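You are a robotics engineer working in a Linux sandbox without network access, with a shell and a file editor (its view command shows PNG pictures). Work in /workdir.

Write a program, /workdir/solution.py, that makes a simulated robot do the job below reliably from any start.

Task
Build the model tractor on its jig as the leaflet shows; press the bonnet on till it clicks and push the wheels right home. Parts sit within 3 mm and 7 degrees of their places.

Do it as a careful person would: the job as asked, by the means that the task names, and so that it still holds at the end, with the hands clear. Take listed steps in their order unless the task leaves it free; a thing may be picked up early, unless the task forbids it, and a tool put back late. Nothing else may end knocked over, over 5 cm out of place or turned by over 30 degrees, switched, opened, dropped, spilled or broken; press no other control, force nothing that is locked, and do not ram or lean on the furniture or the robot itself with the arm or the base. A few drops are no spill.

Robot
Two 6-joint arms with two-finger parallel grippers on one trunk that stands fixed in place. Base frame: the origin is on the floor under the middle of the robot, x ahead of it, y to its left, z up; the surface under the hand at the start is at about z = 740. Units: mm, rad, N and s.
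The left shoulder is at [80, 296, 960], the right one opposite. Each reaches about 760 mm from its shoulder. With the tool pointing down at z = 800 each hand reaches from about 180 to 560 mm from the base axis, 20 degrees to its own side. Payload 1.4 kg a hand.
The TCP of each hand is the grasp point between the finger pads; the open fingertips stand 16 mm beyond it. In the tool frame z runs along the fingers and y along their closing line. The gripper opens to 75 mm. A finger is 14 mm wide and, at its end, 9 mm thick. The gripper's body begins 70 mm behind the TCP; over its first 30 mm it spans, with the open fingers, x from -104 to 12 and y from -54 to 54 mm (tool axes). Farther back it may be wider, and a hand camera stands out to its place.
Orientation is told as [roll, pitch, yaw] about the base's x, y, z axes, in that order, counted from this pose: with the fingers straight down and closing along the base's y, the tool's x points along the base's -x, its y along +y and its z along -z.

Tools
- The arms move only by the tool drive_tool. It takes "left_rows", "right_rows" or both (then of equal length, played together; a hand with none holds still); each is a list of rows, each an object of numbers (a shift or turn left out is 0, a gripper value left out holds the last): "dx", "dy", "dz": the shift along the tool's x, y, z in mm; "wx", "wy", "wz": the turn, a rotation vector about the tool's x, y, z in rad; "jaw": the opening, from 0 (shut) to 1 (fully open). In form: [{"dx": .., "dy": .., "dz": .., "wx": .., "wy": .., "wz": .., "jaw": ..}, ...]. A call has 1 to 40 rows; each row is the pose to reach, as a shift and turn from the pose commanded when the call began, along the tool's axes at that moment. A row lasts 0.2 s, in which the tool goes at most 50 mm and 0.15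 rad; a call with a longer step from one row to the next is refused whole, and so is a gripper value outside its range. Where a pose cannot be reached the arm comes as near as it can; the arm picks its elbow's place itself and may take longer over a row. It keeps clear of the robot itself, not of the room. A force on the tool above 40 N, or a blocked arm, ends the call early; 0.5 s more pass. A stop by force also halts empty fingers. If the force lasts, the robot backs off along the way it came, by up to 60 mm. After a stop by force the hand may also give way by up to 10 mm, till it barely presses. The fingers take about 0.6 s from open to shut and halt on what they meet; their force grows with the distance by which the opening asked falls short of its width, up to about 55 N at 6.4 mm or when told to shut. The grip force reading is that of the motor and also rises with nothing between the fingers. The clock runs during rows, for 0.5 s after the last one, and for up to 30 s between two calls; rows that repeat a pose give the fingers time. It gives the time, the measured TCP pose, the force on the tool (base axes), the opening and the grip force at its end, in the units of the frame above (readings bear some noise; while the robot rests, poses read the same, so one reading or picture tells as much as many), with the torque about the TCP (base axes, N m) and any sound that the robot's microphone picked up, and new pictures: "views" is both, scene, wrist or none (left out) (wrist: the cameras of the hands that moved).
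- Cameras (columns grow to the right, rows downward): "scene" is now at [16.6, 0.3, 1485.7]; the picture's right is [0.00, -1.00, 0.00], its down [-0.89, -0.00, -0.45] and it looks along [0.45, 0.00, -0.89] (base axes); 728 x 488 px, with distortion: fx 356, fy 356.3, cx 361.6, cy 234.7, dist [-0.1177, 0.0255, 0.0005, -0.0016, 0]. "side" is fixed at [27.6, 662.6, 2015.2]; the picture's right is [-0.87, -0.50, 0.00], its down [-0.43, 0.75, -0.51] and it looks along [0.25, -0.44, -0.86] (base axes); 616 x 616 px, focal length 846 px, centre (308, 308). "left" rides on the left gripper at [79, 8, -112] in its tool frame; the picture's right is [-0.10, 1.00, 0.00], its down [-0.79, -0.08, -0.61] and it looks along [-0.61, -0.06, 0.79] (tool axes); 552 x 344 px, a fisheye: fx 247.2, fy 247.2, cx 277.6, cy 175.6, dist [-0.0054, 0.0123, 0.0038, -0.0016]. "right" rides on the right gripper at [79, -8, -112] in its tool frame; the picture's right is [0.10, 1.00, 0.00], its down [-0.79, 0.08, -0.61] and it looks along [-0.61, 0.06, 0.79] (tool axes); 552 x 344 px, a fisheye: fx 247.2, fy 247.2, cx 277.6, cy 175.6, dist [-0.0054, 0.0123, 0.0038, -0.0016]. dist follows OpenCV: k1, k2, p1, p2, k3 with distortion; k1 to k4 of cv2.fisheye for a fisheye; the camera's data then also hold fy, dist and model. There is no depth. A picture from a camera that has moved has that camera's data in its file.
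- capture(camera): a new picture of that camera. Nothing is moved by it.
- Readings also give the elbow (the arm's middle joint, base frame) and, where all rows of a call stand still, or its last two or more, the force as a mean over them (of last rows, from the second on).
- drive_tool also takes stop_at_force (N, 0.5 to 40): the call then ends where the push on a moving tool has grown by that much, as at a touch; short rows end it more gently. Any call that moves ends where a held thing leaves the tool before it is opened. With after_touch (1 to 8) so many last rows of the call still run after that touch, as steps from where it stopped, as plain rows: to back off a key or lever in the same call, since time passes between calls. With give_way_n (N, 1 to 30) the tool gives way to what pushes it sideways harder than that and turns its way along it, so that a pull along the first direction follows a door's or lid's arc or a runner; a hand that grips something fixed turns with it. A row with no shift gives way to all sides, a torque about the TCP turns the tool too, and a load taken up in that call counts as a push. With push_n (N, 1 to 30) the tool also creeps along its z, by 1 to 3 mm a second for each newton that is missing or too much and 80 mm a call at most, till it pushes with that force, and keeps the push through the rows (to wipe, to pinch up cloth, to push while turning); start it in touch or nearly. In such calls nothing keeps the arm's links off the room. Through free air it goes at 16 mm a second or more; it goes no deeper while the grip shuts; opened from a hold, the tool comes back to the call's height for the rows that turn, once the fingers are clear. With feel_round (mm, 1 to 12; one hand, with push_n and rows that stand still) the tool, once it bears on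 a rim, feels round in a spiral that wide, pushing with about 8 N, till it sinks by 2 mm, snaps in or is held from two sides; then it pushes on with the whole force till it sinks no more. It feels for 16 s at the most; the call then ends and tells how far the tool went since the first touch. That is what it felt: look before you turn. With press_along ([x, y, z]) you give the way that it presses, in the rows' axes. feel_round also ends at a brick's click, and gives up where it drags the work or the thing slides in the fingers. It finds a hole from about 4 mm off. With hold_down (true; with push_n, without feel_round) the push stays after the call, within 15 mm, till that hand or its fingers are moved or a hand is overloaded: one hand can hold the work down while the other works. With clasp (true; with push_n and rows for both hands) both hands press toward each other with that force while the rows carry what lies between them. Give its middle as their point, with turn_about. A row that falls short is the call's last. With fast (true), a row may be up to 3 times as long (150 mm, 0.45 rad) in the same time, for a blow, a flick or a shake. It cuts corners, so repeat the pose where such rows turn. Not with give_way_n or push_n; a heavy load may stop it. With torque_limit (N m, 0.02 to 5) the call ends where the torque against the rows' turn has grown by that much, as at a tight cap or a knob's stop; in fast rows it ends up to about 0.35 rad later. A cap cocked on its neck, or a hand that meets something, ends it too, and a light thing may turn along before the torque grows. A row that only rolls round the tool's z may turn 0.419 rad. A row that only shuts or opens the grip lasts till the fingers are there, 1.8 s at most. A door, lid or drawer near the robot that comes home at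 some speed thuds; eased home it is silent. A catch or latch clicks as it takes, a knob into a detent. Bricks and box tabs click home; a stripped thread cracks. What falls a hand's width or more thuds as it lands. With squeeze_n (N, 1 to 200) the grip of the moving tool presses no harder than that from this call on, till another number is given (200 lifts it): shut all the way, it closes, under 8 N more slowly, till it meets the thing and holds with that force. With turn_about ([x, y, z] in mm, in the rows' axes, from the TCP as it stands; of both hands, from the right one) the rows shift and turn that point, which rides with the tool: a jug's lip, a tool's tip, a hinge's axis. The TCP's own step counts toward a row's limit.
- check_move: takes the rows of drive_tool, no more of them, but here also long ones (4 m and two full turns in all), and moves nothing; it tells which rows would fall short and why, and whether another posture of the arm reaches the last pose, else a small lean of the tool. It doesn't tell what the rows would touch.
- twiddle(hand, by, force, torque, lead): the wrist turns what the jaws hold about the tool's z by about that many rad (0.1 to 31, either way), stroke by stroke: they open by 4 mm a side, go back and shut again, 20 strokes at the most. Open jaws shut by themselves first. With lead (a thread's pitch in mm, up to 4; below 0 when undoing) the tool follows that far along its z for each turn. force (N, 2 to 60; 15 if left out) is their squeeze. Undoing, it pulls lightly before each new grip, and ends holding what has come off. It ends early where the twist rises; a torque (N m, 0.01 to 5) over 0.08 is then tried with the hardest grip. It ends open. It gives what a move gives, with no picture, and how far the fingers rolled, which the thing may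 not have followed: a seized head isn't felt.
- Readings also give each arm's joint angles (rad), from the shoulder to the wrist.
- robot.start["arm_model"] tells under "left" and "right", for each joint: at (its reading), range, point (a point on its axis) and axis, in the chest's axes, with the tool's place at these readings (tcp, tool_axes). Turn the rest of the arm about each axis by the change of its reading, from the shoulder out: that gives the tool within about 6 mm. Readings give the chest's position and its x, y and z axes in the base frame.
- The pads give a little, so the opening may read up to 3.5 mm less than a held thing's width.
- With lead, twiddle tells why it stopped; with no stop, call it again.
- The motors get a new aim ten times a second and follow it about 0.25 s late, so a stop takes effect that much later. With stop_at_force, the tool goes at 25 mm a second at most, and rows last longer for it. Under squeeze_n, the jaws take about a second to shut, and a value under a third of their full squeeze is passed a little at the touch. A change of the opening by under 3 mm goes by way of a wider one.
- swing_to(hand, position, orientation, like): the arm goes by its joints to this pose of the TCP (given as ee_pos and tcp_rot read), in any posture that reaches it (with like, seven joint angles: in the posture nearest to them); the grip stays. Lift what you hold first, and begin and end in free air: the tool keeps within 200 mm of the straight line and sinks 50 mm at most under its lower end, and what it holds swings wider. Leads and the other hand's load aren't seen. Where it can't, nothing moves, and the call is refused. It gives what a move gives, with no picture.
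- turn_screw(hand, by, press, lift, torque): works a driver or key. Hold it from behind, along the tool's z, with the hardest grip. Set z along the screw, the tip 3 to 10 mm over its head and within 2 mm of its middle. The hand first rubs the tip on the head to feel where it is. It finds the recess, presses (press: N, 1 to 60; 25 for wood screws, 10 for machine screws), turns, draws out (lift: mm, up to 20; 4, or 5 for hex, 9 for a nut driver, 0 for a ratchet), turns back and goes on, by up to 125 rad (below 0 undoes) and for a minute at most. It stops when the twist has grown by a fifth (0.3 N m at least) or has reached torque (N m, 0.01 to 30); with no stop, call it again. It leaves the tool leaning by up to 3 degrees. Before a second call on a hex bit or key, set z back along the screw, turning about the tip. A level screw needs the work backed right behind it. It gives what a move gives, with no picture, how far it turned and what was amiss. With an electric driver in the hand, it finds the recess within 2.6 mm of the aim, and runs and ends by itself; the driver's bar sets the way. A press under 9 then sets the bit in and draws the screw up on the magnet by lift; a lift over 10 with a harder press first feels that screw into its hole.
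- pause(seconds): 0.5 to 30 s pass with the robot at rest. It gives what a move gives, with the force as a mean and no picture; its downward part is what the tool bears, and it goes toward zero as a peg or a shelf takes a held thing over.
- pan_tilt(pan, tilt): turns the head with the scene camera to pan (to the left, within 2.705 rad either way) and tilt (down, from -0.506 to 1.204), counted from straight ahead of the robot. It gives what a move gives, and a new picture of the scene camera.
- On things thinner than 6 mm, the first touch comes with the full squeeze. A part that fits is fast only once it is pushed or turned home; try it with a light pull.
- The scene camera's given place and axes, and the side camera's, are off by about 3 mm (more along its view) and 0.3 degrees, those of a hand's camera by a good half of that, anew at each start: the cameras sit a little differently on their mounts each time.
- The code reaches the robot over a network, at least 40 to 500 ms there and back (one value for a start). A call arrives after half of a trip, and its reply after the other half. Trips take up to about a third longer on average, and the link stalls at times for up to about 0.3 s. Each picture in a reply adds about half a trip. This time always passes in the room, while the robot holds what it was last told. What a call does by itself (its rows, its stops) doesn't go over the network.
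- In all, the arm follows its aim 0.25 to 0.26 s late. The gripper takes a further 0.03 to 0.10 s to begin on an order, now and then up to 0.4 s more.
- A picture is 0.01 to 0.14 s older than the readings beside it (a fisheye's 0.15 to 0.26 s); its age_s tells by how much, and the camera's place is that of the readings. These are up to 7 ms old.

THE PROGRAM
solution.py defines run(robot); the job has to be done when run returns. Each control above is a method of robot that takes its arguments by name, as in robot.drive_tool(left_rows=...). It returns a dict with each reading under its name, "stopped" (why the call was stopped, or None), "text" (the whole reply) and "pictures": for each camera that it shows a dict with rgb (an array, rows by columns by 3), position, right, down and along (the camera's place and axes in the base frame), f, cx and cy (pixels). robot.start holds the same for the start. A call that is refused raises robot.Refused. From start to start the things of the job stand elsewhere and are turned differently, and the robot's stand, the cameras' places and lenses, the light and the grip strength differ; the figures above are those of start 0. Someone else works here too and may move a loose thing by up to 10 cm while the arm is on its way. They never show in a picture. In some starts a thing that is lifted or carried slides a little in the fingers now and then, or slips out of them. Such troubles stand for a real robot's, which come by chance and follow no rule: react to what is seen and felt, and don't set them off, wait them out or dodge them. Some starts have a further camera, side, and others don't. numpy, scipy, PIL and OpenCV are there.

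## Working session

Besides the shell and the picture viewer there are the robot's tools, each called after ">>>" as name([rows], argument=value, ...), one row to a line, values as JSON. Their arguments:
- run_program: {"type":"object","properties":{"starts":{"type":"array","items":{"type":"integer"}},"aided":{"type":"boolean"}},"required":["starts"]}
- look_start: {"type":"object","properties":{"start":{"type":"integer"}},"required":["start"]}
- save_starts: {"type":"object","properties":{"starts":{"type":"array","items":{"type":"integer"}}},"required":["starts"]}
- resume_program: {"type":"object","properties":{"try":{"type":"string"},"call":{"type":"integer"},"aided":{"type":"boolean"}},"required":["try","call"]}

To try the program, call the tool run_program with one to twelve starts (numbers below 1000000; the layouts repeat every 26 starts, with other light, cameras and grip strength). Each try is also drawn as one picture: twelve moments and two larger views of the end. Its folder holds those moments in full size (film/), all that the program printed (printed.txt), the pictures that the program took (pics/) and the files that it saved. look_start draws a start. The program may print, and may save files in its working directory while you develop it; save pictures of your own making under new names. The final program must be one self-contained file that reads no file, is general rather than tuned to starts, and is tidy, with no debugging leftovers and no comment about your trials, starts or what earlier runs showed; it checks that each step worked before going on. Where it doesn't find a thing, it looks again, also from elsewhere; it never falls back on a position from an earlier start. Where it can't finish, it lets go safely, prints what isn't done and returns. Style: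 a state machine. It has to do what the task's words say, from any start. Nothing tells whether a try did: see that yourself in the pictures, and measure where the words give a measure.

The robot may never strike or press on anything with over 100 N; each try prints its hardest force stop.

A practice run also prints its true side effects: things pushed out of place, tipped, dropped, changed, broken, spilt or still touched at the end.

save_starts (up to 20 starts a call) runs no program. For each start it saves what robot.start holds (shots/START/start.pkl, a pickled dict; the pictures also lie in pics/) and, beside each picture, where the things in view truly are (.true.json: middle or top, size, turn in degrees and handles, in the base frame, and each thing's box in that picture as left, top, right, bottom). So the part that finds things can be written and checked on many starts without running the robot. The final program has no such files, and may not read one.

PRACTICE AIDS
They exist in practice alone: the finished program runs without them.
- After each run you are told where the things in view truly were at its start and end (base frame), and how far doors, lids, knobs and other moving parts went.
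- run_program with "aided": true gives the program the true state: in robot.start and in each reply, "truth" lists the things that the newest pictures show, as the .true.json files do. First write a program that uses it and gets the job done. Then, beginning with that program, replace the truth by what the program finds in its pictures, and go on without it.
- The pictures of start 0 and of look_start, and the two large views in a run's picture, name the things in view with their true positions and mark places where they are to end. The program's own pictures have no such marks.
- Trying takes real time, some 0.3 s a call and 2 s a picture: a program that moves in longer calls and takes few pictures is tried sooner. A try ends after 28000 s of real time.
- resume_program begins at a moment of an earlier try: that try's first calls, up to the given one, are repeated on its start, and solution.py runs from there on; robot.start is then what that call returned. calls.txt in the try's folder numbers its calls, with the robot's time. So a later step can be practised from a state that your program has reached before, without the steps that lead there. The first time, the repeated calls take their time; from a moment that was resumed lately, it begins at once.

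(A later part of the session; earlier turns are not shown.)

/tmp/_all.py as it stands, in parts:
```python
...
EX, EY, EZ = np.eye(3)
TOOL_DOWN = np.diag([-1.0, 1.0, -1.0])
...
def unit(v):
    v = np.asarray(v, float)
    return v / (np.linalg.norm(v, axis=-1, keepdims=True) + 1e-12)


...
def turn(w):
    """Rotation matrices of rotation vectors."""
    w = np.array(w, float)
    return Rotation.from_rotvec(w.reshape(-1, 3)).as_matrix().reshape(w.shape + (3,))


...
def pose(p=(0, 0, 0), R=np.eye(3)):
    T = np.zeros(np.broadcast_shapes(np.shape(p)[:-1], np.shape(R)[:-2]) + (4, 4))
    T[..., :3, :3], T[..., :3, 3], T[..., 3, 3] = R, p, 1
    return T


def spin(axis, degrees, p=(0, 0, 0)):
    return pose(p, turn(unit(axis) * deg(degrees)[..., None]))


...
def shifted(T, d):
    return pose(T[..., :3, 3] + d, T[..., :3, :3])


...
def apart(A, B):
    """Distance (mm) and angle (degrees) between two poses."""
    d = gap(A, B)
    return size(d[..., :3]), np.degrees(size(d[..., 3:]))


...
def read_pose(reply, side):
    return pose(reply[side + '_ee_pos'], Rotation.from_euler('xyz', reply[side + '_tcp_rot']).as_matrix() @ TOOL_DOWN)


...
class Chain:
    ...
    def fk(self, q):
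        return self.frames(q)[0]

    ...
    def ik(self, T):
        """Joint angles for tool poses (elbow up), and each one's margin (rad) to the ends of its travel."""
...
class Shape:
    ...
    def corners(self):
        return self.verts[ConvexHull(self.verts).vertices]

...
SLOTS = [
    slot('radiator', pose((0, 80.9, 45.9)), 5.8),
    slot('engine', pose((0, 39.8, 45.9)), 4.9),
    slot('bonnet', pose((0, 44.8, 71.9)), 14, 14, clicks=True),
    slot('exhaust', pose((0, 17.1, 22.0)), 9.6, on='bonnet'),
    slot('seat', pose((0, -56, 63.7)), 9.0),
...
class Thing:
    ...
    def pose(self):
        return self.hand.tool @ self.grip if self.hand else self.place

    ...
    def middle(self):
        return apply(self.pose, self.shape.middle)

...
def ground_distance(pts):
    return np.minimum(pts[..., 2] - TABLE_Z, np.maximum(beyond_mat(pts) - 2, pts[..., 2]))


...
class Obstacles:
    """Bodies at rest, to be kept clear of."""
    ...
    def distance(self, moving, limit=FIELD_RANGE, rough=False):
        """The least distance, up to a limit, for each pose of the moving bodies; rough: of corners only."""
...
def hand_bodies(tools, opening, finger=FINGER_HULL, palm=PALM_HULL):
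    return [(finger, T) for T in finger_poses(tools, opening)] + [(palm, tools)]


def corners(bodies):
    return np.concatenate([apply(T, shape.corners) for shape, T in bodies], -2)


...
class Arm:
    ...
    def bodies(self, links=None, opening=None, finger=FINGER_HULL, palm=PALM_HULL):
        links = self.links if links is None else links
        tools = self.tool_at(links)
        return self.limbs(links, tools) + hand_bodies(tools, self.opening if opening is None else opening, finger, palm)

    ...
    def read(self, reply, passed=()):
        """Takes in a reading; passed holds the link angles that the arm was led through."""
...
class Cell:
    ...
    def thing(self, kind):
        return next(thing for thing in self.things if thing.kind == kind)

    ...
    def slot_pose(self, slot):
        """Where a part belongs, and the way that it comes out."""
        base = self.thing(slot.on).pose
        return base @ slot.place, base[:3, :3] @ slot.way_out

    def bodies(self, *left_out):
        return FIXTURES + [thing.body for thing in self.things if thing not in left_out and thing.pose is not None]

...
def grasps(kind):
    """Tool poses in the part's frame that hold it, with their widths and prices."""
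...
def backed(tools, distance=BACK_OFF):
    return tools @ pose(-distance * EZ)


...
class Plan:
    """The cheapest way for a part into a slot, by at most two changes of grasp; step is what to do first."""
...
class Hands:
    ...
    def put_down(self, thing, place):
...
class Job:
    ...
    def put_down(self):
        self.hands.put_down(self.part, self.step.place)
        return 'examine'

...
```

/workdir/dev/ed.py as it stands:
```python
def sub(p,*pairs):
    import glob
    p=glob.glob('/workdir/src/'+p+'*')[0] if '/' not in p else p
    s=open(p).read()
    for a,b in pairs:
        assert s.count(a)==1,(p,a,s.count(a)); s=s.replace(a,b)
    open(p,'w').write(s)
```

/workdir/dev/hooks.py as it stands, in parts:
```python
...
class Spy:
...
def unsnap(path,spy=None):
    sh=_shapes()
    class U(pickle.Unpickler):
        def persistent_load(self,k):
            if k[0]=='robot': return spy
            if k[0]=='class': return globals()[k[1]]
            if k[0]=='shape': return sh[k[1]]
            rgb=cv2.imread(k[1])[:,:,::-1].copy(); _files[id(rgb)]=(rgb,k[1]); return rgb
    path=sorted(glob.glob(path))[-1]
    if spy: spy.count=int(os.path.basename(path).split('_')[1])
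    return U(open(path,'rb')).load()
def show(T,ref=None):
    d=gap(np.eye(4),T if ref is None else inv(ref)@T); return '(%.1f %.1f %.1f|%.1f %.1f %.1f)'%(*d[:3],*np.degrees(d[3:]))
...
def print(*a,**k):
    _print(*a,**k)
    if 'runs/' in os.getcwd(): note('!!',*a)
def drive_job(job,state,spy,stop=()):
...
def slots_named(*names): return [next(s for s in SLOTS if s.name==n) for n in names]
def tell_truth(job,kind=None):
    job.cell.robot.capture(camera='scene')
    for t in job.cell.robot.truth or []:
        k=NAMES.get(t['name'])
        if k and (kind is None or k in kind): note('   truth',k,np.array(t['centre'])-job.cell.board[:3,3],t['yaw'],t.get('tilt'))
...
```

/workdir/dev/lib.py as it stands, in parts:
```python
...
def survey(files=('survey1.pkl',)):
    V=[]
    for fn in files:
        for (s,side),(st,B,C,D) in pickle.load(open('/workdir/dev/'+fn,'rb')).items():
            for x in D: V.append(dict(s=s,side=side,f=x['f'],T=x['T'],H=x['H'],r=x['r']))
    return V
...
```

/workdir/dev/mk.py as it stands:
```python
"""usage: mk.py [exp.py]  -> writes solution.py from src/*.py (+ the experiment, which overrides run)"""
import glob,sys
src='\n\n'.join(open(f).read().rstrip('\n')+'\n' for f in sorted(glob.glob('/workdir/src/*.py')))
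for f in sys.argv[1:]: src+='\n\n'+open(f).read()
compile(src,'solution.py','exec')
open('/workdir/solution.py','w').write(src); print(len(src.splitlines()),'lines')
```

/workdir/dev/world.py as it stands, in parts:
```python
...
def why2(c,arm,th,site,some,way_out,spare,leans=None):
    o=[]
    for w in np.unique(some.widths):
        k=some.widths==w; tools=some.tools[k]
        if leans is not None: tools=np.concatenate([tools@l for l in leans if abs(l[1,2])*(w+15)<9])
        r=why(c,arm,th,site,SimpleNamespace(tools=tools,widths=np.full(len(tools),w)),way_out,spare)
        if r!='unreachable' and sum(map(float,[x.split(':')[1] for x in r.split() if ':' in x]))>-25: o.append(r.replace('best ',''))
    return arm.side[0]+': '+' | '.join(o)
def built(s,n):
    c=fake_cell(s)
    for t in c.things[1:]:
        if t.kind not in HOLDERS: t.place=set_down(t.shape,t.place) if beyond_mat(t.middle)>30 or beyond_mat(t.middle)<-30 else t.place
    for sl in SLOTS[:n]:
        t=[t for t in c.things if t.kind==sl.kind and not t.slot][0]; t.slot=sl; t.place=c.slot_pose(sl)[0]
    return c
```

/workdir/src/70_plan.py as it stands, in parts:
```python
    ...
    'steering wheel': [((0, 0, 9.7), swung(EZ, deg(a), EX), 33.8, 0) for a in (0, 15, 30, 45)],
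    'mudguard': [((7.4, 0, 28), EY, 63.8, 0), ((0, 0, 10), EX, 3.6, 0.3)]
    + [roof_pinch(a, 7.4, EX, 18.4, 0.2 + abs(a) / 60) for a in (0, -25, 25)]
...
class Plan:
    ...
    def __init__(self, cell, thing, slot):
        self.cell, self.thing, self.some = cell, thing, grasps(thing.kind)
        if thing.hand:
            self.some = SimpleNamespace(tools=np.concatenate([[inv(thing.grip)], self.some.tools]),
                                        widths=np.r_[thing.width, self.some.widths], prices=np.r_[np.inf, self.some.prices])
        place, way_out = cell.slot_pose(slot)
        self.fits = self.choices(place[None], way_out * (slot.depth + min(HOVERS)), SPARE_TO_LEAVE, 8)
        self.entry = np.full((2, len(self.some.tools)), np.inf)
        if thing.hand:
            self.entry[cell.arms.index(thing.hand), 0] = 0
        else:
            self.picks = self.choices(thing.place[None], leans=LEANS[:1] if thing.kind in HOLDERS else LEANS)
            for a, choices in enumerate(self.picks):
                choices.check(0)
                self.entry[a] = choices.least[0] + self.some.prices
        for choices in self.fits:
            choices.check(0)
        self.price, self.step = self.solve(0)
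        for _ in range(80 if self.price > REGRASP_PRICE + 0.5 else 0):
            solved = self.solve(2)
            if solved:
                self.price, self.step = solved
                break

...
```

```bash
cd /workdir; python3 - <<'E'
exec(open('dev/ed.py').read())
sub('70_',("[((7.4, 0, 28), EY, 63.8, 0), ","[((7.4, 0, 28), EY, 63.8, 0), ((12, 0, 28), EY, 63.8, 0.3), "))
E
cat > dev/t.py <<'E'
exec(open('/workdir/dev/world.py').read())
g=grasps('mudguard')
c=built(18,6); t=c.thing('mudguard'); sl=SLOTS[6]; p,wo=c.slot_pose(sl)
for a in c.arms: print(18,why2(c,a,t,p,g,wo*23,8))
c=built(18,8); 
w=[t for t in c.things if t.kind=='front wheel']; w.sort(key=lambda t:t.middle[1]); w[1].place=c.slot_pose(SLOTS[8])[0]; t=w[0]; a=c.arms[1]
G=np.mgrid[20:66:2.,-70:71:3.,0:14:4.,-12:13:6.].reshape(4,-1).T
T=pose(t.middle)@spin(EX,G[:,1])@spin(EZ,G[:,3])@spin(EY,-G[:,0])@pose(R=TOOL_DOWN); T=T@pose(-np.outer(G[:,2],EZ))
T=np.concatenate([T,T@spin(EZ,180)]); G=np.vstack([G,G])
m=np.min([a.chain.ik(c.board@x)[1] for x in (T,shifted(T,25*EZ))],0); k=m>0.04; T,G,m=T[k],G[k],m[k]
ob=Obstacles(c.bodies(t)); d=np.min([ob.distance(hand_bodies(x,58),12.) for x in (T,backed(T,20),backed(T,40))],0); d=np.minimum(d,ground_distance(corners(hand_bodies(T,58))).min(-1))
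for yaw in (0,6,12):
  k=np.nonzero(np.abs(G[:,3])==yaw)[0]
  for i in k[np.argsort(-d[k])[:3]]: print(G[i],'%.1f %.2f'%(d[i],m[i]))
n=[0]; old=Plan.solve
def solve(s,k): n[0]+=1; return old(s,k)
Plan.solve=solve; g=grasps('mudguard')
for s in (10,24):
    c=built(s,6); t=[t for t in c.things if t.kind=='mudguard' and 90<t.middle[0]<105][0]
    for sl in SLOTS[6:8]:
        n[0]=0; p=Plan(c,t,sl); print(s,sl.name,p.price,n,[{float(w):int(np.isfinite(f.least[0][g.widths==w]).sum()) for w in np.unique(g.widths)} for f in p.fits])
E
export OMP_NUM_THREADS=1 OPENBLAS_NUM_THREADS=1; python3 dev/t.py
```

```text
18 l: 0/50 w18 z[ 0.  -0.8 -0.6] obst:-3 | 0/28 w64 z[ 0.5  0.  -0.9] reach:-1 obst:-0
18 r: 0/55 w18 z[ 0.   0.8 -0.6] obst:-1 | 2/28 w64 z[ 0.5  0.  -0.9] 
[ 36. -28.  12.   0.] -4.5 0.05
[ 38. -37.  12.   0.] -4.8 0.06
[ 48. -34.  12.   0.] -4.8 0.34
[ 36. -25.  12.  -6.] -2.1 0.05
[ 38. -31.  12.  -6.] -2.5 0.08
[ 34. -16.  12.  -6.] -2.9 0.06
[ 38. -25.  12. -12.] 1.1 0.09
[ 34. -13.  12. -12.] 1.0 0.04
[ 36. -19.  12. -12.] 0.9 0.07
10 mudguard, right 7.901837465254855 [81] [{3.0: 0, 3.6: 0, 18.4: 0, 63.8: 0}, {3.0: 0, 3.6: 0, 18.4: 3, 63.8: 10}]
10 mudguard, left 4.448338696926112 [8] [{3.0: 1, 3.6: 0, 18.4: 1, 63.8: 23}, {3.0: 0, 3.6: 0, 18.4: 3, 63.8: 24}]
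24 mudguard, right 7.707462167808226 [62] [{3.0: 0, 3.6: 0, 18.4: 0, 63.8: 0}, {3.0: 0, 3.6: 0, 18.4: 3, 63.8: 10}]
24 mudguard, left 4.622978997522568 [7] [{3.0: 1, 3.6: 0, 18.4: 1, 63.8: 19}, {3.0: 0, 3.6: 0, 18.4: 3, 63.8: 20}]
```

```bash
cd /workdir; python3 - <<'E'
exec(open('dev/ed.py').read())
sub('70_',("range(80 if","range(300 if"))
E
ls runs/021_start1/snap* | tail -2; cat > dev/x.py <<'E'
def run(robot):
    spy=Spy(robot); job,_=unsnap('/workdir/runs/021_start1/snap_*end.pkl',spy); cell=job.cell; hands=job.hands
    cell.head,cell.sound_samples=None,[]
    for a in cell.arms:
        a.errand=None; a.home=a.chain.ik(spin(EZ, 16 * a.sign, (300, 370 * a.sign, 1110)) @ spin(EY, -30) @ pose(R=TOOL_DOWN))[0]
    job.todo=slots_named('rear wheel, right')
    drive_job(job,'choose',spy,stop=('insert','hand_over'))
    th=job.part; p=pose((-75,-90,41.3),th.pose[:3,:3]); p[:3,:3]=turn(np.cross(p[:3,0],unit(p[:3,0]*(1,1,0))))@p[:3,:3]
    hands.put_down(th,p); tell_truth(job,['rear wheel']); spy.pause(seconds=25); tell_truth(job,['rear wheel'])
    drive_job(job,'examine',spy,stop=('finish',)); tell_truth(job,['rear wheel','chassis'])
    job.todo=slots_named('front wheel, right','front wheel, left')
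    if not [t for t in spy.truth if 'chassis' in t['name']][0].get('tilt'): job.todo=slots_named('rear wheel, left')
    drive_job(job,'choose',spy,stop=('recover',)); tell_truth(job,['rear wheel','chassis'])
E
python3 dev/mk.py dev/hooks.py dev/x.py
```

```text
runs/021_start1/snap_0166_finish.pkl
runs/021_start1/snap_0168_end.pkl
2501 lines
```

>>> resume_program(try="021_start1", call=166, aided=true)

```text
start 1: the program crashed; ended at 532 s after 26 calls; force stops 0; side effects: tr chassis was pushed out of place; tractor board is still touched; tr engine is still touched; tr bonnet is still touched; picture: runs/024_start1/film.png
truly, at the start (base frame, mm): engine block middle [353.0, 58.0, 765.0], turned 46.0 degrees; radiator middle [503.0, 373.0, 760.0], turned -98.0 degrees; exhaust stack middle [525.0, 160.0, 776.0], turned -90.0 degrees; steering wheel middle [545.0, 309.0, 756.0], turned -3.0 degrees; tractor seat middle [392.0, 210.0, 769.0], turned -74.0 degrees; mudguard middle [415.0, 128.0, 759.0], turned -13.0 degrees; big rear wheel middle [390.0, -190.0, 791.0], turned -90.0 degrees; small front wheel middle [605.0, -135.0, 774.0], turned -90.0 degrees; mudguard middle [553.0, -178.0, 759.0], turned 138.0 degrees; big rear wheel middle [490.0, -250.0, 791.0], turned -90.0 degrees; small front wheel middle [605.0, -230.0, 774.0], turned -90.0 degrees; bonnet middle [508.0, 221.0, 766.0], turned 12.0 degrees; tractor chassis middle [470.0, 0.0, 816.0], turned -90.0 degrees; tractor kit board middle [505.0, 0.0, 769.0], turned -90.0 degrees
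truly, at the end (base frame, mm): engine block middle [558.0, 46.0, 798.0], turned -89.0 degrees; radiator middle [559.0, 85.0, 809.0], turned 91.0 degrees; exhaust stack middle [538.0, 165.0, 776.0], turned -90.0 degrees; steering wheel middle [557.0, 314.0, 756.0], turned -3.0 degrees; tractor seat middle [405.0, 214.0, 769.0], turned -74.0 degrees; mudguard middle [428.0, 132.0, 759.0], turned -13.0 degrees; big rear wheel middle [403.0, -186.0, 792.0], turned -90.0 degrees; small front wheel middle [618.0, -131.0, 774.0], turned -90.0 degrees; mudguard middle [566.0, -173.0, 759.0], turned 138.0 degrees; big rear wheel middle [503.0, -246.0, 792.0], turned -90.0 degrees; small front wheel middle [618.0, -226.0, 774.0], turned -90.0 degrees; bonnet middle [565.0, 47.0, 824.0], turned -89.0 degrees; tractor chassis middle [560.0, 6.0, 796.0], turned -89.0 degrees; tractor kit board middle [518.0, 5.0, 769.0], turned -90.0 degrees; tractor leaflet middle [806.0, -5.0, 873.0], turned -94.0 degrees
examine: no hand can look there
choose: the right hand has no clear way
choose: the right hand has no clear way
choose: the right hand has no clear way
choose: the right hand has no clear way
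choose: the right hand has no clear way
choose: the right hand has no clear way
choose: the right hand has no clear way
choose: the right hand has no clear way
not done: rear wheel, right
Traceback (most recent call last):
  File "solution.py", line 2497, in run
    hands.put_down(th,p); tell_truth(job,['rear wheel']); spy.pause(seconds=25); tell_truth(job,['rear wheel'])
    ~~~~~~~~~~~~~~^^^^^^
  File "solution.py", line 2113, in put_down
    cell.travel(arm, arm.links_for(shifted(place, EZ * LIFT) @ inv(thing.grip))[0])
                     ^^^^^^^^^^^^^
AttributeError: 'NoneType' object has no attribute 'links_for'
```

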